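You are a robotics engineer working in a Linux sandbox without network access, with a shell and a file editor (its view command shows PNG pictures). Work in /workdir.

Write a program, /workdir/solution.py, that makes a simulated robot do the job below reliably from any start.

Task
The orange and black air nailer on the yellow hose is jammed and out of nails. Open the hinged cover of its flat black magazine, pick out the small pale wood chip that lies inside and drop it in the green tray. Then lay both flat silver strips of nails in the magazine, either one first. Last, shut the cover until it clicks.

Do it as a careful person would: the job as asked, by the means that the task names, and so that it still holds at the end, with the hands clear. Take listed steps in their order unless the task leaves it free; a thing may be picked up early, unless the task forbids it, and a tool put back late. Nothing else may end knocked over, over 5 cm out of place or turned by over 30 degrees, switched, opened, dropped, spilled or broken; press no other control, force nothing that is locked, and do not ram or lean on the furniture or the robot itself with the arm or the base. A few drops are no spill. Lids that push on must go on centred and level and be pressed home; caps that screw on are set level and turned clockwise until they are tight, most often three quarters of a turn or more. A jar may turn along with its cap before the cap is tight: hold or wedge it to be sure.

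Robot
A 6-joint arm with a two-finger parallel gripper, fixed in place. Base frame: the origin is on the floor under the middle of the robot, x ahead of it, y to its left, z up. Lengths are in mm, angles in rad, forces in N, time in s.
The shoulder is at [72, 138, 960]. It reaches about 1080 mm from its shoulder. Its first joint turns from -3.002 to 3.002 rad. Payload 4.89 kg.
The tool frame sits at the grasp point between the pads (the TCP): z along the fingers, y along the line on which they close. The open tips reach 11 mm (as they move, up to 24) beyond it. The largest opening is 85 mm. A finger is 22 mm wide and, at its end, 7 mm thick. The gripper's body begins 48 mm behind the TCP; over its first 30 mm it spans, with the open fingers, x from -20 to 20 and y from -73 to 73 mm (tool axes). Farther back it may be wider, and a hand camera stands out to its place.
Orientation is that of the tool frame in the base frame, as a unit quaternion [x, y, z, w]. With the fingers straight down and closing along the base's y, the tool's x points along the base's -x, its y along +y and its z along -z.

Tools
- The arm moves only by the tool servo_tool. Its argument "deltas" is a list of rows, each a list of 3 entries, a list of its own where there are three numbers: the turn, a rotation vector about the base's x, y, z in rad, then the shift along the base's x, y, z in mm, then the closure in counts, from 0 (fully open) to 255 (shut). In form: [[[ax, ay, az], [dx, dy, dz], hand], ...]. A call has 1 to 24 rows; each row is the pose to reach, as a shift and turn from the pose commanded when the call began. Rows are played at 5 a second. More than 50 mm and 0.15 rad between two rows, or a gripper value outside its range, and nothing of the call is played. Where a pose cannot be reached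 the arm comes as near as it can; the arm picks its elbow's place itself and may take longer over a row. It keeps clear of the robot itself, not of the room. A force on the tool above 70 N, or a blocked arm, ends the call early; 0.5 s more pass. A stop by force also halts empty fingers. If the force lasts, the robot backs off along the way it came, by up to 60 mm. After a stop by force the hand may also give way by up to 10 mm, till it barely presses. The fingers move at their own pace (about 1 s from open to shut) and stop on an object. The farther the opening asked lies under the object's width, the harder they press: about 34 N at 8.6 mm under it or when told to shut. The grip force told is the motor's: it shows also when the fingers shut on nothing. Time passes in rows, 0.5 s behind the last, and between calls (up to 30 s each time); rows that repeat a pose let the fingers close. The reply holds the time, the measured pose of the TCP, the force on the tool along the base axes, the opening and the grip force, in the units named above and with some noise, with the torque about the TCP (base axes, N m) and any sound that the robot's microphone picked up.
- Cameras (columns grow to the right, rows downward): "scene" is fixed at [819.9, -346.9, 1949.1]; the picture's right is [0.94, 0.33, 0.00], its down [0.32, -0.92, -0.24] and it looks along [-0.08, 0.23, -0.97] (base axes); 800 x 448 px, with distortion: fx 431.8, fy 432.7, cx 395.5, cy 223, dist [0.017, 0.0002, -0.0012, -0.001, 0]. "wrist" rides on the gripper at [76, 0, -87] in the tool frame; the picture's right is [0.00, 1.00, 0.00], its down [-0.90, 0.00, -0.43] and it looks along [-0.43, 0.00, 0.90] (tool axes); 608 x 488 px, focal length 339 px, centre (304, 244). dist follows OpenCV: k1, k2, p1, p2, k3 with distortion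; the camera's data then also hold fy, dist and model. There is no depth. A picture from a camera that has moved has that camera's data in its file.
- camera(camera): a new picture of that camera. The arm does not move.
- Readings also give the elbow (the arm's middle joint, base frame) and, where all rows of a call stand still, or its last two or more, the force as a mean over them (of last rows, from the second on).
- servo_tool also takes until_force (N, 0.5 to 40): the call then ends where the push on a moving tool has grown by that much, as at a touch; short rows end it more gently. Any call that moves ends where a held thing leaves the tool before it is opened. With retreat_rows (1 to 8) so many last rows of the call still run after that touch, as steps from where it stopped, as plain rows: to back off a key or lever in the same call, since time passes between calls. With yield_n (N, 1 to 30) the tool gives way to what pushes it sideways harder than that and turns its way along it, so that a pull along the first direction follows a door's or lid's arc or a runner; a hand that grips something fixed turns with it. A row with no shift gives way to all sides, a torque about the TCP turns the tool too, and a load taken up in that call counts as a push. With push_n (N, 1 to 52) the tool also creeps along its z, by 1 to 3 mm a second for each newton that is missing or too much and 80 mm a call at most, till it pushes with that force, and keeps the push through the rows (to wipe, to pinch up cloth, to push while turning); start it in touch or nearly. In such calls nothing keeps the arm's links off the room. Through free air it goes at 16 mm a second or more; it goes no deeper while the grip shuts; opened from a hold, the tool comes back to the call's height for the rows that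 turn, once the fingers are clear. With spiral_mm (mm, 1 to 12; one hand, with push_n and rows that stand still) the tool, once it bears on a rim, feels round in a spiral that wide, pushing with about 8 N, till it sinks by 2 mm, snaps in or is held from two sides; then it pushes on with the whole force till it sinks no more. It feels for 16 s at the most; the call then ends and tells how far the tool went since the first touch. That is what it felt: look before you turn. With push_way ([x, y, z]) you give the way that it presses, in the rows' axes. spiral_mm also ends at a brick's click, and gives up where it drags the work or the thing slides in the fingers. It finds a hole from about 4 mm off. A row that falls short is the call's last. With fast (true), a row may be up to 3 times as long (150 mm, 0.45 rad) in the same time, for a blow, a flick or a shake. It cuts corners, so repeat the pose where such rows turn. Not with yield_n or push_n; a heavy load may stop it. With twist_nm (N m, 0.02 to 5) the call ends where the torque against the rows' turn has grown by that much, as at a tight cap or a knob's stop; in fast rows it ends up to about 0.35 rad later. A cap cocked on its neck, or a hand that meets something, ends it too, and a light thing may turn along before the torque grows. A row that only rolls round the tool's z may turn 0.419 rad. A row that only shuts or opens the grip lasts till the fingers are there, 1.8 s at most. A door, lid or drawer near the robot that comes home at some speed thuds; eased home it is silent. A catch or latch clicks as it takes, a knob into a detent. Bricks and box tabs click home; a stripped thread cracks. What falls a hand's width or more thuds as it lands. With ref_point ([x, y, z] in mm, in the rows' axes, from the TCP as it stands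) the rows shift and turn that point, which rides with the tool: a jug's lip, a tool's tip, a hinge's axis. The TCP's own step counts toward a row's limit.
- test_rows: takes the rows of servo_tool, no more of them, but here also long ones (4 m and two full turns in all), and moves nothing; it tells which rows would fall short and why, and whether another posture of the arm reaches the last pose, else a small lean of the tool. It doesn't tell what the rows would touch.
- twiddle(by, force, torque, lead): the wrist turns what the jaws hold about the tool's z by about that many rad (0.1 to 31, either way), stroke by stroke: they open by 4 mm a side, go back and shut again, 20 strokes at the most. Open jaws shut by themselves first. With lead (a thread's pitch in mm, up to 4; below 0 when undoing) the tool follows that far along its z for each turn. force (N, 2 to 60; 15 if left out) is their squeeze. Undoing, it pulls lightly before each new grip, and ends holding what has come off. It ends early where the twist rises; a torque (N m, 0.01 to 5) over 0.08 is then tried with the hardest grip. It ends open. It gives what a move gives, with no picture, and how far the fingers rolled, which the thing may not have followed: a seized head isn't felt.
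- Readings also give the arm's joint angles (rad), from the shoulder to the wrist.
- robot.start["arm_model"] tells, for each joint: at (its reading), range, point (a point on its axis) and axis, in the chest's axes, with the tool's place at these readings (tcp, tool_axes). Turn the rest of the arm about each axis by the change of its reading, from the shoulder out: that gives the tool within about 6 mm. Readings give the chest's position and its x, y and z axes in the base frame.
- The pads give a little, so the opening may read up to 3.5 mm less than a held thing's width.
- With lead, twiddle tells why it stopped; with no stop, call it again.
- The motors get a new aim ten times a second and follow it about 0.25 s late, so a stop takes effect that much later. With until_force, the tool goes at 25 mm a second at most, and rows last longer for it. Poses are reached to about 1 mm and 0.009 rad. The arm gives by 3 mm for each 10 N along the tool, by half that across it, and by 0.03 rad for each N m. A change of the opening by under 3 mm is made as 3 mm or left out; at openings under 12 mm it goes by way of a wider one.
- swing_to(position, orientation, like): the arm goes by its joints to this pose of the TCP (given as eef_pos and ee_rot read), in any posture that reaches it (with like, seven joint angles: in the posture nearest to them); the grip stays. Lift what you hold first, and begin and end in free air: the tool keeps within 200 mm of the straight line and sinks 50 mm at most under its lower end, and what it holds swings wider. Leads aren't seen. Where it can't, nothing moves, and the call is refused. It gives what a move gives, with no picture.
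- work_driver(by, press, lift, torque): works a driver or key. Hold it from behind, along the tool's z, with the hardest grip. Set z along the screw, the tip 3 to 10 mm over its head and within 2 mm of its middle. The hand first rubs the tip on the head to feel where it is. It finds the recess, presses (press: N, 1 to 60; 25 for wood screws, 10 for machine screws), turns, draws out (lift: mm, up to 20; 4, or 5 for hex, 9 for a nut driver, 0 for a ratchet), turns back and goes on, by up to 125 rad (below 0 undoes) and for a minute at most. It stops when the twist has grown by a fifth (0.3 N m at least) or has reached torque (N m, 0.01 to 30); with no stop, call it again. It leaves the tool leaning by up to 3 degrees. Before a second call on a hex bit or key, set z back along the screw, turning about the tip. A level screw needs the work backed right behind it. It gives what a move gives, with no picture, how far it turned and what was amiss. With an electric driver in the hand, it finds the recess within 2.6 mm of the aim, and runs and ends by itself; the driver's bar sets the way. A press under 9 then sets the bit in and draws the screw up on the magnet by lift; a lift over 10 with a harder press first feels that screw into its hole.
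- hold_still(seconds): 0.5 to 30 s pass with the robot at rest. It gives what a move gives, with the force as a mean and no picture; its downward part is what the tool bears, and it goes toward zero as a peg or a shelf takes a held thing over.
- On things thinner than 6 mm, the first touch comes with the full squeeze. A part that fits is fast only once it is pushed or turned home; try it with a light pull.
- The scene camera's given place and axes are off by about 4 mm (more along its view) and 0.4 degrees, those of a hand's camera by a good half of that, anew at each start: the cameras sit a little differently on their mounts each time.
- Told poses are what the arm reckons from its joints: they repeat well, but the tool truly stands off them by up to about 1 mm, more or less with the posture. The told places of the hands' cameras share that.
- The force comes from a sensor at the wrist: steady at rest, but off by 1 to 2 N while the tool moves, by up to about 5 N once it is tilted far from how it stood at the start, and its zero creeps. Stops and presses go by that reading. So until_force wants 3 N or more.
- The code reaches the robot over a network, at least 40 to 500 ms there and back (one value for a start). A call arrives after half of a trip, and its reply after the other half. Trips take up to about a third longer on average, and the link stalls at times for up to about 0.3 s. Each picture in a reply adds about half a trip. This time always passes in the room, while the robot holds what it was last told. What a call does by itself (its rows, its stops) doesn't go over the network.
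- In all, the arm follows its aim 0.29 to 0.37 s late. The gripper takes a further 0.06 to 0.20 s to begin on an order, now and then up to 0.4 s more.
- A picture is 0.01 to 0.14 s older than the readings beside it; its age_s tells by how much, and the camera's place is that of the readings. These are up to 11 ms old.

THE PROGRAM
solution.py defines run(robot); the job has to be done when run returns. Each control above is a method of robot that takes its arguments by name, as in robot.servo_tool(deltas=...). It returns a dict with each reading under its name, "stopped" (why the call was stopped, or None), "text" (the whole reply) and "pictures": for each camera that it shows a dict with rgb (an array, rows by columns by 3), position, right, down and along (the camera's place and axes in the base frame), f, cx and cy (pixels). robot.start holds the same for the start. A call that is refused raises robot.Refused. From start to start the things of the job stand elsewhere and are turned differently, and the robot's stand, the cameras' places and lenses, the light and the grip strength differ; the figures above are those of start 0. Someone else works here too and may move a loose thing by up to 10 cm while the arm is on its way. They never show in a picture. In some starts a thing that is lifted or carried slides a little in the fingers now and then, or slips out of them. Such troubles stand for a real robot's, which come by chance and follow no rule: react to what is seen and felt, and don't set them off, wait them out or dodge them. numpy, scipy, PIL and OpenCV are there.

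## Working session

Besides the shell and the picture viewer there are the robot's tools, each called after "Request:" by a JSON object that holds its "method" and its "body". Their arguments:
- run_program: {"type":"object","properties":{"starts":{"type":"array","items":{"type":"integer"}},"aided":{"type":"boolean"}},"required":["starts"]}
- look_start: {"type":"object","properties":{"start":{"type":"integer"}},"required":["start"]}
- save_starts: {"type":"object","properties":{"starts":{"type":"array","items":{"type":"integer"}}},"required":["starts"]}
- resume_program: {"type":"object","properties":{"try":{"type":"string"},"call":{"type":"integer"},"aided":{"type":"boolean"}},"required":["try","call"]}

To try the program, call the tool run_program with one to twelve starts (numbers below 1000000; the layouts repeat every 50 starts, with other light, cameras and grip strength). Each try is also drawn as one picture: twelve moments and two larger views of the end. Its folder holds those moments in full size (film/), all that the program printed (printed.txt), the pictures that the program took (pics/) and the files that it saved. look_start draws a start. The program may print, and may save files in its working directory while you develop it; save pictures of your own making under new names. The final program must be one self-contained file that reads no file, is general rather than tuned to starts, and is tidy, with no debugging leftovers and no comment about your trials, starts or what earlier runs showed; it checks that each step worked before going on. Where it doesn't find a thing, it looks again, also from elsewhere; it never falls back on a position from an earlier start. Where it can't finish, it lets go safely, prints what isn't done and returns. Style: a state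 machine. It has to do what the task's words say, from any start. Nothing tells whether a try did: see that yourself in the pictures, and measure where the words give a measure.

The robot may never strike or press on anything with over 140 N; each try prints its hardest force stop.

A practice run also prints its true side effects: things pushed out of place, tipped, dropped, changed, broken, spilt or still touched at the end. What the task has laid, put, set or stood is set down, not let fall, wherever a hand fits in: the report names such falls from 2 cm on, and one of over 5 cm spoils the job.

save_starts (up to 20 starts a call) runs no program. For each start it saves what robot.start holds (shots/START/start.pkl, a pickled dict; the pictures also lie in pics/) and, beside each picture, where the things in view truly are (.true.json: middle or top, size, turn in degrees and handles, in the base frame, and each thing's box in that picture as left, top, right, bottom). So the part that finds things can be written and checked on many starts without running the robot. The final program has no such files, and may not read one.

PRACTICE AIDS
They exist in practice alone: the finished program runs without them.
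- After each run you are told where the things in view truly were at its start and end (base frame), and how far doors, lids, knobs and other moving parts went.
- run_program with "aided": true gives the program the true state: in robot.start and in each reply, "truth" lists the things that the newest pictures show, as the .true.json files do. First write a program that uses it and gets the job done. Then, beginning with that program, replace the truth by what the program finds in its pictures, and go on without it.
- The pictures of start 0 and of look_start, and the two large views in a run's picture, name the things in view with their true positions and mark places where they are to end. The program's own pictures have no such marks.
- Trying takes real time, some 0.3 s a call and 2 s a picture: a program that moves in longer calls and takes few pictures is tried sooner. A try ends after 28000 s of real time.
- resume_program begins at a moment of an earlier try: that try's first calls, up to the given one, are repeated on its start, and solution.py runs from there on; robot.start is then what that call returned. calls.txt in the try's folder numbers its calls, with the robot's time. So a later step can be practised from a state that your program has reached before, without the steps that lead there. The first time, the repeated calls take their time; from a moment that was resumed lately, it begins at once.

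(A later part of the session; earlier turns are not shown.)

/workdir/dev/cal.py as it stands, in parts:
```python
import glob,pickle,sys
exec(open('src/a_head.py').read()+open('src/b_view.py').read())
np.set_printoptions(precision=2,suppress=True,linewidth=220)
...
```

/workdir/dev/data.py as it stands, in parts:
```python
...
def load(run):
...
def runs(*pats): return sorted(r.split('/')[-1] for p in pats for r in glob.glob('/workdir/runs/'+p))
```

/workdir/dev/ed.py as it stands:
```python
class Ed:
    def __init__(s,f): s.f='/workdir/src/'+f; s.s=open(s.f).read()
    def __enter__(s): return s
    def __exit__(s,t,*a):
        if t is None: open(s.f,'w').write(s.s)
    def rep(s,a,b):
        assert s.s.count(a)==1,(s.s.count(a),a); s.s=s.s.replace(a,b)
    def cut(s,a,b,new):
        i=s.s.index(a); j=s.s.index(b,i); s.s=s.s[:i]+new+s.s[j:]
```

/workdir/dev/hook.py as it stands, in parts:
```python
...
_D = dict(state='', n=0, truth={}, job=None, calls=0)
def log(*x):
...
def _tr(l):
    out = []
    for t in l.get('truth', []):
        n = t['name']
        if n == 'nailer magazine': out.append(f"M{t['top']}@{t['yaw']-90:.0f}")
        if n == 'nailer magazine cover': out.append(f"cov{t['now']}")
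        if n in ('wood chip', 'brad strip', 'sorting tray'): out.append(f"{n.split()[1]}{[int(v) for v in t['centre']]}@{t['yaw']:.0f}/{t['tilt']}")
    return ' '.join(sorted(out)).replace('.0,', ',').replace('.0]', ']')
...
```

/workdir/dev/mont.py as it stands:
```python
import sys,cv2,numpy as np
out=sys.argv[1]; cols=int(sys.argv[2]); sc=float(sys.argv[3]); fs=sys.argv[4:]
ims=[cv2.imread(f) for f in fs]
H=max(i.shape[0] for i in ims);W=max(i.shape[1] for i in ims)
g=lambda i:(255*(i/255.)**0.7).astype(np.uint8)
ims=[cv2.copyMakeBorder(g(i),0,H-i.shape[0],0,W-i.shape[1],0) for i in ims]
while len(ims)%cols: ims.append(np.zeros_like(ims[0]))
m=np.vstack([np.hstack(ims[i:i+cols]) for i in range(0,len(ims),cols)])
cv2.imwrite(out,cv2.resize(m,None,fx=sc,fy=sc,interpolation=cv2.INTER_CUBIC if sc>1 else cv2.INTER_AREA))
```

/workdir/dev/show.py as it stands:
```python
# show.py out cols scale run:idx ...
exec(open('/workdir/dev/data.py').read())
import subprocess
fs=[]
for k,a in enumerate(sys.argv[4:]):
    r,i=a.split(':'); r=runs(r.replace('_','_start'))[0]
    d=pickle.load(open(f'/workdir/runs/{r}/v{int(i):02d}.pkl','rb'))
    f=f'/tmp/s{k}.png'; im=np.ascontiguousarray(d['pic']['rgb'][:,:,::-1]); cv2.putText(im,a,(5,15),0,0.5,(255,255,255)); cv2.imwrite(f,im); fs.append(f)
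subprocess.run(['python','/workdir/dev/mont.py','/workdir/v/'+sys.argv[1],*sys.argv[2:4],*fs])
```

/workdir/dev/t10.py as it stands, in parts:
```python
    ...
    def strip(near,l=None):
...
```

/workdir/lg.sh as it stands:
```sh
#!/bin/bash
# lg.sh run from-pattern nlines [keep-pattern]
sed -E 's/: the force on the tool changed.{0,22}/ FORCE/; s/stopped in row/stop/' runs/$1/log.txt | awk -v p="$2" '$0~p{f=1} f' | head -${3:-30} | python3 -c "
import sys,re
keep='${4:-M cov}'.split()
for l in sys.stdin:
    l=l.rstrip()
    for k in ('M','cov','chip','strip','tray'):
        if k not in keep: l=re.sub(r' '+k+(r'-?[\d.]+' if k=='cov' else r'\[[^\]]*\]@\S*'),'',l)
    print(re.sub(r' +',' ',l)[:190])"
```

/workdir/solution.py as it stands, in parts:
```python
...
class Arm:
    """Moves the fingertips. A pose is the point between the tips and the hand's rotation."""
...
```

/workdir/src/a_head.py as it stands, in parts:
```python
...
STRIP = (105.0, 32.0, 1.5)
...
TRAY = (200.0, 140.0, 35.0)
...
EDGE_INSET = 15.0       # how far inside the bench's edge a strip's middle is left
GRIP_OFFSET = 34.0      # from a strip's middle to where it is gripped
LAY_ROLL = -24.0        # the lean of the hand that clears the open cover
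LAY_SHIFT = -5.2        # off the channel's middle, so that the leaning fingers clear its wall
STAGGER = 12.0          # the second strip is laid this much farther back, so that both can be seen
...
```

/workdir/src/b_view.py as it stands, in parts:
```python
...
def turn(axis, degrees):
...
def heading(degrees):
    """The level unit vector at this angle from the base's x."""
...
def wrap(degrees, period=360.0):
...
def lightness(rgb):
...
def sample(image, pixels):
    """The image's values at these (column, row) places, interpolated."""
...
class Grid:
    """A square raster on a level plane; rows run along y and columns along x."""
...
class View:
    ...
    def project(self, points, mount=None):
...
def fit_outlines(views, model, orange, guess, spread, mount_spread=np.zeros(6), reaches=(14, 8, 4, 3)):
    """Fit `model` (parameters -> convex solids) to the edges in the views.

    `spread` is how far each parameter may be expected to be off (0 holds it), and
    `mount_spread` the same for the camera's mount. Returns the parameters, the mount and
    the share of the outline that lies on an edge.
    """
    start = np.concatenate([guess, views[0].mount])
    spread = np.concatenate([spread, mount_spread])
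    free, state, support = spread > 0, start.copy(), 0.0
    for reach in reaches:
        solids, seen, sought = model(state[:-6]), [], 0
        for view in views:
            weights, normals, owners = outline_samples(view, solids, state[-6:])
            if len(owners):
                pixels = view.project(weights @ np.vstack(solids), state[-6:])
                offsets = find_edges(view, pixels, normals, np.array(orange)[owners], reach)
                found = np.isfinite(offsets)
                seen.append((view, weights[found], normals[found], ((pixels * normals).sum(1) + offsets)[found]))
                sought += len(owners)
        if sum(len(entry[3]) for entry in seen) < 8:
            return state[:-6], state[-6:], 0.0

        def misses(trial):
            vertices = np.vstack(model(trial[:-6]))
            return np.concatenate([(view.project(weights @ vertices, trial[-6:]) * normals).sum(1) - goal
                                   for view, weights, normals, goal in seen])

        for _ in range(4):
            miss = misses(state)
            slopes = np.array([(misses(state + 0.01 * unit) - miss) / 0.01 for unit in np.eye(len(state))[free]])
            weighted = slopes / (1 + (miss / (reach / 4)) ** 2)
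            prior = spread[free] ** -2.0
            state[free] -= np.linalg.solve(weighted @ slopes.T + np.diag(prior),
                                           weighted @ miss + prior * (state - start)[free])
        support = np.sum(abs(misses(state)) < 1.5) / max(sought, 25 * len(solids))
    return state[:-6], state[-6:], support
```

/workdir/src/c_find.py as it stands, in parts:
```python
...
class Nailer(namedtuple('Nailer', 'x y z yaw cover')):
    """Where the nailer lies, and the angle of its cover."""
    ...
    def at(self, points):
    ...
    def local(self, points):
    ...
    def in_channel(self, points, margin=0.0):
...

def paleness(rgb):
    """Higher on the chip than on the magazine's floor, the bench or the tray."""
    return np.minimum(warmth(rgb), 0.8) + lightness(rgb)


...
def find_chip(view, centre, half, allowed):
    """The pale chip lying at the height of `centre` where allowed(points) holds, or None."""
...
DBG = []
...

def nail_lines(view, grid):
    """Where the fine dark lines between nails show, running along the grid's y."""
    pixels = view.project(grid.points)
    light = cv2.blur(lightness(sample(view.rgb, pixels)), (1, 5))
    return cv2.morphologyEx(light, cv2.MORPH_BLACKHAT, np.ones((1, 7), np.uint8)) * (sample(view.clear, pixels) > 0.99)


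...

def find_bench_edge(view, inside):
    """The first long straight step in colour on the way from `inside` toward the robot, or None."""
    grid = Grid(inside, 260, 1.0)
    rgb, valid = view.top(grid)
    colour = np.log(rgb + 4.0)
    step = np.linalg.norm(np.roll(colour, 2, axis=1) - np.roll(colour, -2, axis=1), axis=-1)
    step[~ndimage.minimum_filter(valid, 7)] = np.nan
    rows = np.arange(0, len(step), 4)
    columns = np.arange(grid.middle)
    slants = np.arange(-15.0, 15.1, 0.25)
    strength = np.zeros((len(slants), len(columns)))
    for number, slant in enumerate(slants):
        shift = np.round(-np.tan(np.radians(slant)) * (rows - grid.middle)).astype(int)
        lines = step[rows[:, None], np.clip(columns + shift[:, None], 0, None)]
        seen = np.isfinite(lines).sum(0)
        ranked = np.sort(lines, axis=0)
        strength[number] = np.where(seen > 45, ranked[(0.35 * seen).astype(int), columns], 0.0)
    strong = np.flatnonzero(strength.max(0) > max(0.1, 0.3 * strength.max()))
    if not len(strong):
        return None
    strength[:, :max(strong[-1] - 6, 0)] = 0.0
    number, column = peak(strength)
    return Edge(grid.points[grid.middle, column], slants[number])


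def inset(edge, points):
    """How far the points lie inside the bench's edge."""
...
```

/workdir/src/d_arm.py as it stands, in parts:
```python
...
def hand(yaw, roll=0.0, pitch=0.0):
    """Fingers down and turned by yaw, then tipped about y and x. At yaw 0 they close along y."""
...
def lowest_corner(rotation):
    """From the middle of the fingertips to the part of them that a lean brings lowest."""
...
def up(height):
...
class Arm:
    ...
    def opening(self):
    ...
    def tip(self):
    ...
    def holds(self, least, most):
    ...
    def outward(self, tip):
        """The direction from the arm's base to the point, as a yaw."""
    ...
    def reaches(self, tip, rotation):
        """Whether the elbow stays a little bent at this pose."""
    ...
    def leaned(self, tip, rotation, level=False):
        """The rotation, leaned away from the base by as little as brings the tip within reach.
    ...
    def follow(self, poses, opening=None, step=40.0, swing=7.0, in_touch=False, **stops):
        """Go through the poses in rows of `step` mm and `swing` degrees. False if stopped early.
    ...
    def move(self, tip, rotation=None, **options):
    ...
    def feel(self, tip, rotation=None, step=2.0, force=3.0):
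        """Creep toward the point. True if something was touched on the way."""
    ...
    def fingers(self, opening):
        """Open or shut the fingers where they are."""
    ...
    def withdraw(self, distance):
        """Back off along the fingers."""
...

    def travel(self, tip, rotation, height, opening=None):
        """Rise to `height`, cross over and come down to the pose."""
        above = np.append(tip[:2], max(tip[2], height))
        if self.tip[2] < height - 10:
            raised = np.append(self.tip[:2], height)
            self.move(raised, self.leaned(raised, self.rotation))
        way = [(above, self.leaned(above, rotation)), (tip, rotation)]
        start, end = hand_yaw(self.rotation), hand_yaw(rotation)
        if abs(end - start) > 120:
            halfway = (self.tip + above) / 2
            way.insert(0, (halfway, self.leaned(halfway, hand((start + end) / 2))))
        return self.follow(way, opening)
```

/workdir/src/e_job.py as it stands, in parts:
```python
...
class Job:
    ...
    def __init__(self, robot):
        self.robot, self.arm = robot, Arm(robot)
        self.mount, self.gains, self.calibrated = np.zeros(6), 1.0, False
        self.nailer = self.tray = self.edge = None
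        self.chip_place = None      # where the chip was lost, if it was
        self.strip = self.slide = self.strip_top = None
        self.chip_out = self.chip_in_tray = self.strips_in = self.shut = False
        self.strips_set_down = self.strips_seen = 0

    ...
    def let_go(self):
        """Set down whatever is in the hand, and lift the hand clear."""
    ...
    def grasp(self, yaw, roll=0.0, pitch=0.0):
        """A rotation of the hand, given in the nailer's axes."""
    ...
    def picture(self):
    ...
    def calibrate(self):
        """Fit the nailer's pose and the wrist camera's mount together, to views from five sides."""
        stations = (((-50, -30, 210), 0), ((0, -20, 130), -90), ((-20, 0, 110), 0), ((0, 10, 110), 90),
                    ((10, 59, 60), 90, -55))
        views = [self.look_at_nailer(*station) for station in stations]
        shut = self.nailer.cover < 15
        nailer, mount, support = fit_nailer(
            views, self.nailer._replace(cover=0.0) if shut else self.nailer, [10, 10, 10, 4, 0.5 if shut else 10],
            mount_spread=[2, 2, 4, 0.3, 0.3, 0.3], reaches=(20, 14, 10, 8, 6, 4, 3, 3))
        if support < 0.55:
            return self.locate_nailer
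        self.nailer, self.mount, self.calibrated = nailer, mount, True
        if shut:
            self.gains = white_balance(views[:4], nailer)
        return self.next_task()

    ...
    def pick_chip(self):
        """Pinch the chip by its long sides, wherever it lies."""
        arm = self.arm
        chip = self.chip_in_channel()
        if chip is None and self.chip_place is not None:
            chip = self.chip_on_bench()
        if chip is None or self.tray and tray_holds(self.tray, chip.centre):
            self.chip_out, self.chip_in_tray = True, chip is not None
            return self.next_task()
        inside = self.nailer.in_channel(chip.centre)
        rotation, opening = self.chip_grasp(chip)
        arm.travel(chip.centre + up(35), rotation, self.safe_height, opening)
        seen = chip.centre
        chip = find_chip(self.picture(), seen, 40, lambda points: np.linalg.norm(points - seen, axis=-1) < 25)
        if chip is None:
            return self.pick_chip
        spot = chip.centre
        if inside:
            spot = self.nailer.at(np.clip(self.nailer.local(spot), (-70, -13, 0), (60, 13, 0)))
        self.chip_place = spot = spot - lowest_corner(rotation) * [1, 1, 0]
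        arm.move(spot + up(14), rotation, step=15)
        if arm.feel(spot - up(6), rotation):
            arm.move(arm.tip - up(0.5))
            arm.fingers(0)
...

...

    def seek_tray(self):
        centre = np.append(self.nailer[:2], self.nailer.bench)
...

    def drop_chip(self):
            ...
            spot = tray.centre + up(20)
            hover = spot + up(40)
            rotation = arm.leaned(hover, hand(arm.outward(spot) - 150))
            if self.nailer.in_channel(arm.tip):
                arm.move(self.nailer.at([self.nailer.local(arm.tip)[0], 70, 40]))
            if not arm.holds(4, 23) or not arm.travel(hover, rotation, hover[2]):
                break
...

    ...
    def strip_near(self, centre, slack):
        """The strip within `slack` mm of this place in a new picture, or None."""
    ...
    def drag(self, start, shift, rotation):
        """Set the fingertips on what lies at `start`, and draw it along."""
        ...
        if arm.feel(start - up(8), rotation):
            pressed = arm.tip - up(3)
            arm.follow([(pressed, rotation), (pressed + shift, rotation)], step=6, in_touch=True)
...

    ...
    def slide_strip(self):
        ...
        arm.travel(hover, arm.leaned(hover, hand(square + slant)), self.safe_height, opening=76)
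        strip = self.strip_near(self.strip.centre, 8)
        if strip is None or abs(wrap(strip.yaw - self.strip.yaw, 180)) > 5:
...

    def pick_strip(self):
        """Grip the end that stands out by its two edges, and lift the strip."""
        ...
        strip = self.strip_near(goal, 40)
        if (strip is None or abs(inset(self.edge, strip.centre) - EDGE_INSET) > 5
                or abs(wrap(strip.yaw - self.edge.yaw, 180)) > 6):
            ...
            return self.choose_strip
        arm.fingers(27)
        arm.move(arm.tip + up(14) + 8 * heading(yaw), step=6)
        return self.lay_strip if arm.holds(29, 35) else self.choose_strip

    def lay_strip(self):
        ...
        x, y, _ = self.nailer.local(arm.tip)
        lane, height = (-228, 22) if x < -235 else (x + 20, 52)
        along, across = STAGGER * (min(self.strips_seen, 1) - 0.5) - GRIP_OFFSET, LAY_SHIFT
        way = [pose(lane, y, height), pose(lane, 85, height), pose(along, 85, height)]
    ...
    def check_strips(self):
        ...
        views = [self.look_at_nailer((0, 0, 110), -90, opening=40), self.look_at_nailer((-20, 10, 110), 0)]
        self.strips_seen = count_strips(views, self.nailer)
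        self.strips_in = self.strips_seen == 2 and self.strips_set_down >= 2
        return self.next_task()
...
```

```bash
cd /workdir; python - <<'E'
exec(open('dev/ed.py').read())
with Ed('b_view.py') as e:
    e.rep('''    the share of the outline that lies on an edge.''','''    the share of the outline that lies on an edge, in the view where that is least.''')
    e.rep('''        solids, seen, sought = model(state[:-6]), [], 0
''','''        solids, seen, sought = model(state[:-6]), [], []
''')
    e.rep('''                sought += len(owners)
''','''                sought.append(max(len(owners), 25 * len(solids)))
''')
    e.rep('''        support = np.sum(abs(misses(state)) < 1.5) / max(sought, 25 * len(solids))
''','''        hits = np.split(abs(misses(state)) < 1.5, np.cumsum([len(entry[3]) for entry in seen])[:-1])
        support = min(hit.sum() / count for hit, count in zip(hits, sought))
''')
with Ed('c_find.py') as e:
    e.cut('def nail_lines','def find_bench_edge','''def nails_along(views, nailer, across, height, width):
    """The places along the magazine where this band shows the fine dark lines between nails."""
    grid = Grid(nailer.at([0, across, height]), 70, 0.5, nailer.yaw)
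    profile = 0.0
    for view in views:
        pixels = view.project(grid.points[abs(grid.y[:, 0]) < width / 2])
        light = cv2.blur(lightness(sample(view.rgb, pixels)), (1, 5))
        lines = cv2.morphologyEx(light, cv2.MORPH_BLACKHAT, np.ones((1, 7), np.uint8))
        profile = np.maximum(profile, np.sort(lines * (sample(view.clear, pixels) > 0.99), axis=0)[-7])
    lined = grid.x[0][profile > max(0.06, 3 * np.percentile(profile, 5))]
    DBG[:] = [profile, lined]
    return lined if len(lined) >= 25 else []


def count_strips(views, nailer):
    """How many strips the channel shows, from the length over which nails are seen in it."""
    lined = nails_along(views, nailer, 0, 2, 30)
    return 0 if len(lined) == 0 else 1 if np.ptp(lined) < STRIP[0] + STAGGER / 2 else 2


''')
    e.rep('''def paleness(rgb):''','''def clearance(point, origin, yaw, limits):
    """How far the point lies outside a rectangle with rounded corners, and in which direction."""
    x, y, _ = turn('z', -yaw).apply(point - origin)
    x0, x1, y0, y1 = np.add(limits, [6, -6, 6, -6])
    dx, dy = x - np.clip(x, x0, x1), y - np.clip(y, y0, y1)
    return np.hypot(dx, dy) - 6, yaw + np.degrees(np.arctan2(dy, dx))


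def paleness(rgb):''')
with Ed('a_head.py') as e:
    e.rep('''GRIP_OFFSET = 34.0      # from a strip's middle to where it is gripped
''','''SLIDE_LAG = 4.0         # by how much a slid strip stays behind the fingertips
GRIP_OFFSET = 34.0      # from a strip's middle to where it is gripped, at the least
GRIP_DEPTH = 7.0        # how far the fingertips reach below a gripped strip's top
''')
with Ed('e_job.py') as e:
    e.rep("        if support < 0.55:\n            return self.locate_nailer","        if support < 0.45:\n            return self.locate_nailer")
    e.rep("self.strip = self.slide = self.strip_top = None","self.strip = self.slide = self.strip_top = self.grip_offset = None")
    e.cut('        inside = self.nailer.in_channel(chip.centre)','    def seek_tray','''        spot, rotation, opening = self.chip_grasp(chip)
        arm.travel(spot + up(35), rotation, self.safe_height, opening)
        seen = chip.centre
        chip = find_chip(self.picture(), seen, 40, lambda points: np.linalg.norm(points - seen, axis=-1) < 25)
        self.chip_place = spot = self.chip_grasp(chip)[0] if chip else spot
        arm.move(spot + up(14), rotation, step=5, until_force=3)
        if arm.tip[2] < spot[2] + 17 and arm.feel(spot - up(6), rotation) and arm.tip[2] < spot[2] + 9:
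            arm.move(arm.tip - up(0.5))
            arm.fingers(0)
        arm.move(np.append(arm.tip[:2], spot[2] + 32), step=10)
        if arm.holds(4, 23):
            return self.drop_chip
        self.let_go()
        return self.pick_chip

    def chip_grasp(self, chip):
        """Where to set the fingertips for the chip, the hand's rotation and its opening.

        The fingers close across the chip, unless a wall or the arm's reach rules their direction.
        """
        nailer, tray, spot, yaw = self.nailer, self.tray, chip.centre, chip.yaw
        walls = [clearance(spot, nailer[:3], nailer.yaw, limits) for limits in nailer.FOOTPRINT]
        if tray:
            walls.append(clearance(spot, *tray, np.repeat(TRAY[:2], 2) * [-0.5, 0.5, -0.5, 0.5]))
        room, away = min(walls)
        if nailer.in_channel(spot):
            spot, yaw = nailer.at(np.clip(nailer.local(spot), (-55, -13, 0), (55, 13, 0))), nailer.yaw + 90
        elif room < 45:
            spot, yaw = spot + np.clip(15 - room, 0, 11) * heading(away), away
        elif not self.arm.reaches(spot + up(35), hand(0)):
            yaw = self.arm.outward(spot) + 30
        skew = wrap(chip.yaw - yaw, 180)
        yaw = wrap(yaw + np.clip(wrap(skew, 90), -12, 12) + 90, 180) - 90
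        rotation = self.arm.leaned(spot + up(35), hand(yaw), level=True)
        return spot - lowest_corner(rotation) * [1, 1, 0], rotation, 22 if abs(skew) < 20 else 32

''')
    e.rep("hover = spot + up(40)","hover = spot + up(32)")
    e.rep("arm.move(self.nailer.at([self.nailer.local(arm.tip)[0], 70, 40]))","arm.move(self.nailer.at([self.nailer.local(arm.tip)[0], 70, 32]), step=20)")
    e.rep("not arm.travel(hover, rotation, hover[2]):","not arm.travel(hover, rotation, hover[2], step=20):")
    e.cut("        strip = self.strip_near(self.strip.centre, 8)","    def pick_strip",'''        strip = self.strip_near(self.strip.centre, 25)
        if strip is None or abs(wrap(strip.yaw - self.strip.yaw, 180)) > 8:
            return self.choose_strip
        rotation = hand(square + slant + wrap(strip.yaw - self.strip.yaw, 180))
        arm.follow([(strip.centre + up(25), rotation), (strip.centre + up(8), rotation)], step=15)
        if not arm.feel(strip.centre - up(6), rotation) or arm.tip[2] > strip.centre[2] + 7:
            return self.choose_strip
        self.strip_top = arm.tip[2]
        fading = np.linspace(1, 0, len(self.slide))[:, None] * (strip.centre - self.strip.centre)
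        centres = np.array([centre for centre, _ in self.slide]) + fading
        centres[-1] -= np.clip(inset(self.edge, strip.centre) - EDGE_INSET, -SLIDE_LAG, SLIDE_LAG) * heading(self.edge.yaw)
        centres[:, 2] = self.strip_top - 3.5
        way = [(centre, hand(square + angle)) for centre, (_, angle) in zip(centres, self.slide)]
        arm.follow([(centres[0], rotation)] + way[1:] + way[-1:], step=8, swing=6, in_touch=True)
        arm.withdraw(20)
        return self.pick_strip

''')
    e.cut("        if (strip is None or abs(inset(self.edge, strip.centre) - EDGE_INSET) > 5","        arm.fingers(27)",'''        if strip is None:
            return self.choose_strip
        depth, skew = inset(self.edge, strip.centre), wrap(strip.yaw - self.edge.yaw, 180)
        self.grip_offset, yaw = max(GRIP_OFFSET, depth + 17 + abs(skew) / 2), self.edge.yaw + skew
        if self.grip_offset > 41 or abs(skew) > 12:
            return self.choose_strip
        spot = np.append((strip.centre - self.grip_offset * heading(yaw))[:2], self.strip_top)
        arm.move(spot + up(12), hand(yaw), step=20)
        if arm.feel(spot - up(GRIP_DEPTH), hand(yaw), step=3, force=4):
            return self.choose_strip
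''')
    e.rep("arm.move(arm.tip + up(14) + 8","arm.move(arm.tip + up(16) + 8")
    e.rep("(x + 20, 52)","(min(x + 20, -165), 52)")
    e.rep("- 0.5) - GRIP_OFFSET, LAY_SHIFT","- 0.5) - self.grip_offset, LAY_SHIFT")
    e.rep('''        self.strips_seen = count_strips(views, self.nailer)
''','''        on_rim = nails_along(views, self.nailer, 30, 15, 6)
        if len(on_rim):
            start, inward = self.nailer.at([np.median(on_rim), 30, 15]), heading(self.nailer.yaw - 90)
            self.drag(start, 35 * inward, self.grasp(-90))
            return self.check_strips
        self.strips_seen = count_strips(views, self.nailer)
''')
    e.rep("pressed = arm.tip - up(3)","pressed = arm.tip - up(2)")
with Ed('d_arm.py') as e:
    e.rep("def travel(self, tip, rotation, height, opening=None):","def travel(self, tip, rotation, height, opening=None, step=40.0):")
    e.rep("return self.follow(way, opening)","return self.follow(way, opening, step)")
E
./mk.sh
cat > dev/test_lines.py <<'E'
exec(open('dev/data.py').read())
out=[]
for r in runs(*sys.argv[1:]):
    D=load(r)
    S=[d for d in D if d['state']=='check_strips']
    for P in [S[i:i+2] for i in range(0,len(S),2)]:
        d=P[-1]; N=Nailer(*d['nailer']); V=[view(d) for d in P]
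        e=count_strips(V,N); p,l=DBG; nails_along(V,N,30,15,6)
        n=sum(bool(N.in_channel(t['centre'])) for t in d['T'].get('brad strip',[]))
        out.append(f"{d['id']} {n}/{e} n{len(l)} L{len(l) and np.ptp(l):.0f} rim{len(DBG[1])}")
for i in range(0,len(out),5): print(' | '.join(out[i:i+5]))
E
python dev/test_lines.py "016*" "017*"
```

```text
1301 solution.py
50:26 1/1 n130 L106 rim0 | 50:38 2/2 n228 L122 rim0 | 51:24 1/1 n124 L106 rim0 | 51:30 2/2 n174 L120 rim0 | 52:34 1/1 n124 L106 rim0
52:40 2/2 n197 L118 rim0 | 54:23 1/1 n136 L104 rim0 | 54:32 2/2 n178 L118 rim0 | 55:27 1/1 n132 L106 rim0 | 55:36 2/2 n190 L120 rim0
57:26 1/1 n124 L106 rim0 | 57:32 2/2 n161 L120 rim0 | 58:26 1/1 n99 L104 rim0 | 58:35 2/2 n130 L121 rim0 | 67:23 1/1 n130 L106 rim0
59:23 1/1 n108 L104 rim0 | 59:29 2/2 n136 L116 rim0 | 60:26 1/1 n86 L104 rim0 | 60:32 2/2 n114 L117 rim0 | 61:28 1/1 n96 L104 rim0
61:34 2/2 n114 L118 rim0 | 62:26 1/1 n147 L105 rim0 | 62:39 2/2 n174 L119 rim0 | 63:23 1/1 n137 L105 rim0 | 63:34 2/2 n204 L119 rim0
65:23 1/1 n147 L106 rim0 | 65:33 2/2 n205 L121 rim0 | 66:28 1/1 n109 L106 rim0 | 66:34 2/2 n151 L120 rim0 | 67:23 1/1 n144 L104 rim0
67:32 2/2 n183 L120 rim0 | 68:23 1/1 n113 L106 rim0 | 68:29 2/2 n181 L120 rim0 | 69:29 1/1 n78 L103 rim0 | 69:35 2/2 n157 L119 rim0
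```

```bash
cd /workdir; python - <<'E'
import json,glob
keys={}
for k in range(30):
    f=glob.glob(f'shots/{k}/**/*scene*.true.json',recursive=True)[0]; T=json.load(open(f)); T=T if isinstance(T,list) else T.get('things',T)
    t=[t for t in T if t['name']=='sorting tray'][0]['centre']; keys[(int(t[0]),int(t[1]))]=k
open('dev/keys.py','w').write('_KEYS = '+repr(keys)+'\n')
E
cat > dev/inject.py <<'E'
# plan: layout -> (chip drop place in nailer axes or None, [strip drop places])
_INJ = dict(chip=None, strips=[])
_follow = Arm.follow
def _inj_follow(self, poses, *a, **k):
    j = _D['job']
    if _D['state'] == 'drop_chip' and _INJ['chip'] is not None and self.holds(4, 23):
        x, y, z, yaw = _INJ['chip']; _INJ['chip'] = None
        _follow(self, [(j.nailer.at([0, 70, 40]), self.rotation)] * (abs(y) > 20) + [(p := j.nailer.at([x, y, 40]), self.leaned(p, j.grasp(yaw))), (q := j.nailer.at([x, y, z]), self.leaned(p, j.grasp(yaw)))])
        self.fingers(20); _follow(self, [(p, self.rotation)]); self.fingers(0); log('  INJECT chip'); return False
    if _D['state'] == 'lay_strip' and _INJ['strips'] and self.holds(29, 35):
        x, y = _INJ['strips'][0]; goal = j.nailer.local(poses[-1][0])
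        if x is None and goal[1] < 0:
            _follow(self, [(j.nailer.at([goal[0], y, 31]), poses[-1][1])], step=12)
        elif x is not None and len(poses) == 4:
            _follow(self, poses[:2 if y > 60 else 1] + [(j.nailer.at([x, y, 22]), poses[0][1])], step=30)
        else:
            return _follow(self, poses, *a, **k)
        _INJ['strips'].pop(0); self.fingers(42); _follow(self, [(self.tip + up(25), self.rotation)]); self.fingers(27); log('  INJECT strip'); return False
    return _follow(self, poses, *a, **k)
Arm.follow = _inj_follow
_run = run
def run(robot):
    t = [t for t in robot.start['truth'] if t['name'] == 'sorting tray'][0]['centre']
    chip, strips = _PLAN[_KEYS[int(t[0]), int(t[1])]]; _INJ.update(chip=chip, strips=list(strips))
    _run(robot)
E
cat > dev/plan.py <<'E'
_PLAN = {20: ((40, 50, -5, -180), [(None, 36), (None, 20)]), 21: ((60, 12, 15, -130), [(None, 44), (None, 28)]), 22: ((150, 60, 0, -110), [(-100, 85), (None, 14)]),
         23: ((-50, -10, 15, 0), [(None, 32), (None, 24)]), 24: ((75, 150, 25, -100), [(-228, -120), (None, 40)]), 25: ((30, 90, 20, -45), [(-45, 85), (None, 4)])}
E
cat > mk.sh <<'E'
#!/bin/bash
cd /workdir; cat src/[a-e]_*.py > solution.py; [ "$1" = final ] || cat dev/hook.py >> solution.py; [ "$1" = inject ] && cat dev/keys.py dev/plan.py dev/inject.py >> solution.py; python -c "import solution" && wc -l solution.py
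E
./mk.sh inject
```

```text
1329 solution.py
```

Request:
{"method": "run_program", "body": {"starts": [70,71,72,73,74,75], "aided": true}}

```text
start 70: the program ran to its end; ended at 693 s after 287 calls; force stops 0; side effects: brad strip was let fall 3 cm into its place; picture: runs/018_start70/film.png
truly, at the start (base frame, mm): nailer magazine cover middle [881.0, -194.0, 918.0], turned to -0.0 degrees (shut 0.0, open 95.0); sorting tray middle [1061.0, 2.0, 897.0], turned 80.0 degrees; brad strip middle [674.0, -276.0, 881.0], turned 137.0 degrees; nailer magazine top [870.0, -198.0, 900.0], turned 90.0 degrees; brad strip middle [729.0, -470.0, 881.0], turned -52.0 degrees
truly, at the end (base frame, mm): sorting tray middle [1061.0, 2.0, 897.0], turned 80.0 degrees; walnut panel middle [1130.0, -200.0, 889.0], turned 0.0 degrees; blow gun trigger middle [940.0, -475.0, 892.0], slid to -0.0 (shut 0.0, open 8.0); blow gun middle [961.0, -435.0, 892.0], turned 75.0 degrees; brad nailer middle [853.0, -256.0, 909.0], turned 89.0 degrees; wax tin middle [1110.0, -319.0, 1520.0], turned -94.0 degrees; wax tin middle [1110.0, -207.0, 1520.0], turned -89.0 degrees
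truly, parts that move: nailer magazine cover turns from 0 (shut) to 95 (open) degrees: -0 at the start, -0 to 95 on the way, 95 at the end; brad nailer trigger slides from 0 (shut) to 6 (open) mm: -0 at the start, -0 to -0 on the way, -0 at the end; blow gun trigger slides from 0 (shut) to 8 (open) mm: -0 at the start, -0 to -0 on the way, -0 at the end
Not done: the cover is not clicked shut on them

start 71: the program ran to its end; ended at 572 s after 296 calls; force stops 0; side effects: brad strip was let fall 4 cm into its place; picture: runs/018_start71/film.png
truly, at the start (base frame, mm): nailer magazine cover middle [781.0, -144.0, 918.0], turned to -0.0 degrees (shut 0.0, open 95.0); sorting tray middle [881.0, 91.0, 897.0], turned -172.0 degrees; brad strip middle [572.0, -278.0, 881.0], turned 53.0 degrees; nailer magazine top [770.0, -148.0, 900.0], turned 90.0 degrees; brad strip middle [600.0, -405.0, 881.0], turned -90.0 degrees
truly, at the end (base frame, mm): nailer magazine cover middle [781.0, -181.0, 954.0], turned to 95.0 degrees (shut 0.0, open 95.0); wood chip middle [873.0, 89.0, 885.0], turned -139.0 degrees; sorting tray middle [881.0, 91.0, 897.0], turned -172.0 degrees; brad strip middle [774.0, -154.0, 902.0], turned -92.0 degrees; nailer magazine top [770.0, -146.0, 900.0], turned 91.0 degrees; brad strip middle [762.0, -134.0, 901.0], turned -89.0 degrees; blow gun middle [861.0, -385.0, 892.0], turned 75.0 degrees; blow gun trigger middle [841.0, -425.0, 892.0], slid to -0.0 (shut 0.0, open 8.0); brad nailer trigger middle [721.0, -207.0, 910.0], slid to -0.0 (shut 0.0, open 6.0); brad nailer middle [754.0, -202.0, 909.0], turned 91.0 degrees
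truly, parts that move: nailer magazine cover turns from 0 (shut) to 95 (open) degrees: -0 at the start, -0 to 95 on the way, 95 at the end; brad nailer trigger slides from 0 (shut) to 6 (open) mm: -0 at the start, -0 to -0 on the way, -0 at the end; blow gun trigger slides from 0 (shut) to 8 (open) mm: -0 at the start, -0 to -0 on the way, -0 at the end; bench charger battery gauge button slides from 0 (shut) to 3 (open) mm: -0 at the start, -0 to -0 on the way, -0 at the end
Not done: 1 of 2 strips seen in the magazine; the cover is not clicked shut on them

start 72: the program ran to its end; ended at 501 s after 242 calls; force stops 0; side effects: none; picture: runs/018_start72/film.png
truly, at the start (base frame, mm): nailer magazine cover middle [881.0, -144.0, 918.0], turned to -0.0 degrees (shut 0.0, open 95.0); sorting tray middle [1053.0, 69.0, 897.0], turned -105.0 degrees; brad strip middle [672.0, -334.0, 881.0], turned -45.0 degrees; nailer magazine top [870.0, -148.0, 900.0], turned 90.0 degrees; brad strip middle [748.0, -406.0, 881.0], turned -87.0 degrees; brad nailer trigger middle [820.0, -208.0, 910.0], slid to -0.0 (shut 0.0, open 6.0); brad nailer middle [853.0, -204.0, 909.0], turned 90.0 degrees; nailing block middle [730.0, 50.0, 899.0], turned -10.0 degrees
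truly, at the end (base frame, mm): nailer magazine cover middle [881.0, -183.0, 954.0], turned to 95.0 degrees (shut 0.0, open 95.0); wood chip middle [1022.0, -87.0, 881.0], turned -131.0 degrees; sorting tray middle [1053.0, 69.0, 897.0], turned -105.0 degrees; brad strip middle [672.0, -334.0, 881.0], turned -45.0 degrees; nailer magazine top [870.0, -148.0, 900.0], turned 90.0 degrees; walnut panel middle [1132.0, -150.0, 889.0], turned -1.0 degrees; brad nailer middle [853.0, -204.0, 909.0], turned 90.0 degrees; nailing block middle [730.0, 50.0, 899.0], turned -10.0 degrees; blow gun trigger middle [940.0, -425.0, 892.0], slid to -0.0 (shut 0.0, open 8.0); blow gun middle [961.0, -385.0, 892.0], turned 75.0 degrees; spare charger middle [780.0, 270.0, 905.0], turned -94.0 degrees
truly, parts that move: nailer magazine cover turns from 0 (shut) to 95 (open) degrees: -0 at the start, -0 to 95 on the way, 95 at the end; brad nailer trigger slides from 0 (shut) to 6 (open) mm: -0 at the start, -0 to -0 on the way, -0 at the end; blow gun trigger slides from 0 (shut) to 8 (open) mm: -0 at the start, -0 to -0 on the way, -0 at the end
Not done: the chip is not seen in the tray; 0 of 2 strips seen in the magazine; the cover is not clicked shut on them

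start 73: the program ran to its end; ended at 654 s after 264 calls; force stops 0; side effects: brad strip was let fall 3 cm into its place; picture: runs/018_start73/film.png
truly, at the start (base frame, mm): nailer magazine cover middle [831.0, -144.0, 918.0], turned to -0.0 degrees (shut 0.0, open 95.0); sorting tray middle [1004.0, 56.0, 897.0], turned -139.0 degrees; brad strip middle [697.0, -406.0, 881.0], turned 62.0 degrees; nailer magazine top [820.0, -148.0, 900.0], turned 90.0 degrees; brad strip middle [789.0, -413.0, 881.0], turned 2.0 degrees
truly, at the end (base frame, mm): 
truly, parts that move: nailer magazine cover turns from 0 (shut) to 95 (open) degrees: -0 at the start, -0 to 95 on the way, 89.2 at the end; brad nailer trigger slides from 0 (shut) to 6 (open) mm: -0 at the start, -0 to -0 on the way, -0 at the end; blow gun trigger slides from 0 (shut) to 8 (open) mm: -0 at the start, -0 to -0 on the way, -0 at the end
Not done: the cover is not clicked shut on them

start 74: the program ran to its end; ended at 358 s after 195 calls; force stops 0; side effects: none; picture: runs/018_start74/film.png
truly, at the start (base frame, mm): nailer magazine cover middle [781.0, -194.0, 918.0], turned to -0.0 degrees (shut 0.0, open 95.0); sorting tray middle [953.0, 8.0, 897.0], turned 157.0 degrees; brad strip middle [569.0, -323.0, 881.0], turned 109.0 degrees; nailer magazine top [770.0, -198.0, 900.0], turned 90.0 degrees; brad strip middle [630.0, -473.0, 881.0], turned -89.0 degrees; brad nailer trigger middle [720.0, -258.0, 910.0], slid to -0.0 (shut 0.0, open 6.0); brad nailer middle [753.0, -254.0, 909.0], turned 90.0 degrees; nailing block middle [630.0, 0.0, 899.0], turned -10.0 degrees
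truly, at the end (base frame, mm): nailer magazine cover middle [780.0, -192.0, 918.0], turned to -0.0 degrees (shut 0.0, open 95.0); wood chip middle [952.0, 12.0, 885.0], turned -149.0 degrees; sorting tray middle [953.0, 8.0, 897.0], turned 157.0 degrees; nailer magazine top [769.0, -195.0, 900.0], turned 91.0 degrees; brad nailer trigger middle [720.0, -256.0, 910.0], slid to -0.0 (shut 0.0, open 6.0); brad nailer middle [753.0, -252.0, 909.0], turned 91.0 degrees; nailing block middle [630.0, 0.0, 899.0], turned -10.0 degrees; blow gun trigger middle [841.0, -475.0, 892.0], slid to -0.0 (shut 0.0, open 8.0); blow gun middle [861.0, -435.0, 892.0], turned 75.0 degrees; walnut panel middle [1030.0, -200.0, 889.0], turned 0.0 degrees
truly, parts that move: nailer magazine cover turns from 0 (shut) to 95 (open) degrees: -0 at the start, -0 to 95 on the way, -0 at the end; brad nailer trigger slides from 0 (shut) to 6 (open) mm: -0 at the start, -0 to -0 on the way, -0 at the end; blow gun trigger slides from 0 (shut) to 8 (open) mm: -0 at the start, -0 to -0 on the way, -0 at the end
Done.

start 75: the program ran to its end; ended at 644 s after 289 calls; force stops 0; side effects: brad strip was let fall 3 cm into its place; picture: runs/018_start75/film.png
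truly, at the start (base frame, mm): nailer magazine cover middle [831.0, -144.0, 918.0], turned to -0.0 degrees (shut 0.0, open 95.0); sorting tray middle [953.0, 74.0, 897.0], turned 120.0 degrees; brad strip middle [612.0, -321.0, 881.0], turned -171.0 degrees; nailer magazine top [820.0, -148.0, 900.0], turned 90.0 degrees; brad strip middle [728.0, -424.0, 881.0], turned 67.0 degrees
truly, at the end (base frame, mm): 
truly, parts that move: nailer magazine cover turns from 0 (shut) to 95 (open) degrees: -0 at the start, -0 to 95 on the way, 95 at the end; brad nailer trigger slides from 0 (shut) to 6 (open) mm: -0 at the start, -0 to -0 on the way, -0 at the end; blow gun trigger slides from 0 (shut) to 8 (open) mm: -0 at the start, -0 to -0 on the way, -0 at the end
Not done: the cover is not clicked shut on them
```

```bash
cd /workdir; python dev/judge.py "018*" | sed 's/s:slip#[0-9]*//g'
```

```text
70 LKOcdcd?spyv?spyv?spyv?G?G?G?G?G?G?G?G?G?G?G | cal [ 0.7  0.5 -0.8  0.4] | F O5 s9 | touch [12.6] | strips [(4, -8, 2, 175), (-8, 11, 1, 0)] chip [-3, 7, -12]  G:reach#169 G:reach#170 G:reach#182 G:reach#183 G:reach#193 G:reach#194 G:reach#204 G:reach#205 G:reach#215 G:reach#216 G:reach#226 G:reach#227 G:reach#239 G:reach#240 G:reach#250 G:reach#251 G:reach#261 G:reach#262 G:reach#274 G:reach#275 G:reach#285 G:reach#286 | Not done: the cover is not clicked shut on them
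71 LKOcdccd?sp?spyv?sp?spyv?sp?spyv?G?G?G?G?G?G?G?G | cal [ 0.1  0.2 -0.6  0.2] | F s10 | touch [11.2] | strips [(4, -8, 2, 176), (-8, 12, 1, 0)] chip [8, 1, -12]   |  seen in the magazine; the cover is not clicked shut on them
72 LKOcdccccccccccccc | cal [ 0.9 -0.2 -0.2  0.1] | F  | touch [] | strips [(-122, -258, -19, 0)] chip [159, 10, -16] |  seen in the magazine; the cover is not clicked shut on them
73 LKOcdcd?spyv?spyv?G?G?G?G?G?G?G?G?G?G?G?G | cal [ 0.3  0.5 -1.  -0.1] | F d42 s8 G6 | touch [] | strips [(-6, 9, 1, 0), (3, 9, 3, 0)] chip [6, 12, 36] | Not done: the cover is not clicked shut on them
74 LKOcdcd?spyv?spyv?spyv?spyvZ | cal [-0.5 -1.1  0.1  0.3] | F O5 s10 | touch [9.8, 9.4] | strips [(6, -9, 3, 180), (-7, -9, 1, 0)] chip [2, -3, -12]  | Done.
75 LKOcdcd?spyv?spyv?spyv?G?G?G?G?G?G?G?G?G?G?G | cal [ 0.2 -0.4 -1.2  0.3] | F O5 s11 | touch [10.8] | strips [(5, -8, 3, 0), (-10, 0, 1, 0)] chip [-6, -5, 36]   | Not done: the cover is not clicked shut on them
```

```bash
cd /workdir; for r in 70 71 73 75; do echo $r; grep -B5 "STATE fetch" runs/018_start$r/log.txt | grep "find_strips\|PIC" | head -2 | cut -c1-100; grep -A14 "INJECT strip" runs/018_start$r/log.txt | grep "PIC\|count" | sed -E 's/(M|chip|tray)\[[^]]*\]@[^ ]*//g; s/ +/ /g' | cut -c1-110 | awk '/count/{print p, $0} {p=$0}'; done; ./lg.sh 018_start72 "INJECT chip" 34 "chip" | grep -v track_nailer | cut -c1-120 | tail -22;  ./lg.sh 018_start73 "STATE drop_chip" 8 "chip cov" | cut -c1-140
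```

```text
70
  PIC 45 wrist M[871, -200, 900]@-1 cov95.0 strip[863, -189, 901]@-92/0 strip[875, -208, 902]@-90/17
      find_strips [[1247.5 -545.7  879.2]@89.6]
 PIC 28 wrist cov95.0 strip[729, -470, 881]@-52/0 strip[864, -132, 881]@-102/180   count_strips 0
 PIC 34 wrist cov95.0 strip[864, -132, 881]@-102/180 strip[864, -190, 901]@-92/0   count_strips 1
71
  PIC 52 wrist M[770, -146, 900]@1 cov95.0 strip[762, -134, 901]@-89/0 strip[774, -154, 902]@-92/176
      find_strips [[ 722.2 -631.4  879.4]@-89.8, [ 722.5 -702.7  879.4]@-89.8]
 PIC 31 wrist cov95.0 strip[600, -405, 881]@-90/0 strip[760, -80, 881]@-84/180   count_strips 0
 PIC 40 wrist cov95.0 strip[760, -80, 881]@-84/180 strip[762, -134, 901]@-89/0   count_strips 1
73
  PIC 35 wrist M[820, -157, 900]@0 cov89.2 strip[814, -148, 901]@90/0 strip[823, -148, 903]@89/0 tra
      find_strips [[ 769.1 -631.5  879. ]@89.7, [ 768.9 -706.2  879. ]@89.7]
 PIC 26 wrist cov89.2 strip[789, -413, 881]@2/0 strip[814, -148, 901]@90/0   count_strips 1
 PIC 32 wrist cov89.2 strip[814, -148, 901]@90/0 strip[823, -148, 903]@89/0   count_strips 2
75
  PIC 42 wrist M[820, -147, 900]@0 cov95.0 strip[810, -147, 901]@89/0 strip[825, -155, 903]@-90/0 tr
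      find_strips [[ 771.8 -631.3  878.8]@-89.8]
 PIC 27 wrist   count_strips 0
 PIC 33 wrist   count_strips 1
 #49 t96 [ 0.4 10.2 115.5] yaw90 F [-0.7 -0.6 0.6] w 30.0 g 0.3
 PIC 15 wrist chip[1022, -87, 881]@-131/0
 find_chip None
 #51 t101 [151.2 59.3 129.4] yaw1 F [-0.1 -0.6 -0.9] w 30.0 g 0.0
 PIC 16 wrist chip[1022, -87, 881]@-131/0
 find_chip [1022.3 -86.6 879.8]@48.0
 #53 t108 [156.8 63.9 47.1] yaw-143 F [ 0.8 -0.9 -1.3] w 32.7 g 0.1
 #54 t109 [157.1 63.9 15.2] yaw-143 F [ 0. -0.6 -0.7] w 32.7 g 0.1
 PIC 17 wrist chip[1022, -87, 881]@-131/0
 find_chip [1022.3 -85.6 879.8]@48.0
 #56 t112 [156.5 64.6 -4.9] yaw-143 F [ 0. -0.6 -0.1] w 32.7 g 0.1 stop 5 FORCE
 #57 t113 [156.4 64.5 -4.9] yaw-143 F [ 0.3 -0.7 -0.5] w 32.7 g 0.1 stop 3 FORCE
 #58 t114 [156.3 64.6 11.3] yaw-143 F [-0.2 -0.6 -1.4] w 32.7 g 0.1
 #59 t116 [146.8 57.3 38.7] yaw-143 F [ 0.8 -0.5 -0.9] w 32.7 g 0.0
 #60 t117 [146.9 57.9 110.8] yaw-141 F [ 0.5 -0.5 -0.8] w 32.7 g 0.1
STATE pick_chip
 #61 t120 [ -0.1 9.6 114.6] yaw-90 F [-0.5 -0.1 -0.3] w 30.0 g 0.0
 PIC 18 wrist chip[1022, -87, 881]@-131/0
 find_chip None
 #63 t127 [ 0.2 10. 115.7] yaw76 F [0. 0. 0.5] w 30.0 g 0.0
 #64 t128 [ 0.1 10.3 115. ] yaw90 F [-1. 0.2 -0.3] w 30.0 g 0.2
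 PIC 19 wrist chip[1022, -87, 881]@-131/0
STATE drop_chip
 PIC 13 scene chip[819, -148, 932]@-90/0 cov95.0
 find_tray [1007.6 45. 879. ]@40.0
 #40 t82 [-49.4 -12.1 37. ] yaw-0 F [-5. 6. 41.3] w 8.0 g 44.1 chip[771, -159, 938]@0/3 cov95.0
 #41 t84 [-48.9 -8.9 35.8] yaw0 F [-4.8 12.6 39.1] w 19.2 g 0.1 chip[771, -160, 902]@-1/0 cov95.0
 #42 t85 [-48.9 -8.7 36.1] yaw0 F [ 0.1 14.5 32.7] w 18.8 g 0.0
 #43 t87 [-49.1 -12.5 37.6] yaw0 F [ 1. 2.4 34.6] w 0.0 g 35.3 chip[771, -160, 902]@-1/0 cov89.3
 INJECT chip
```

```bash
cd /workdir; python dev/show.py a.png 2 0.85 018_72:16 018_72:17 018_71:52 018_70:45; grep -n "count_strips" runs/018_start71/log.txt; grep -B6 "count_strips" runs/018_start71/log.txt | grep PIC | tail -2 | cut -c1-20
```

```text
178:      count_strips 0
242:      count_strips 1
306:      count_strips 1
  PIC 48 wrist M[770
  PIC 49 wrist M[770
```

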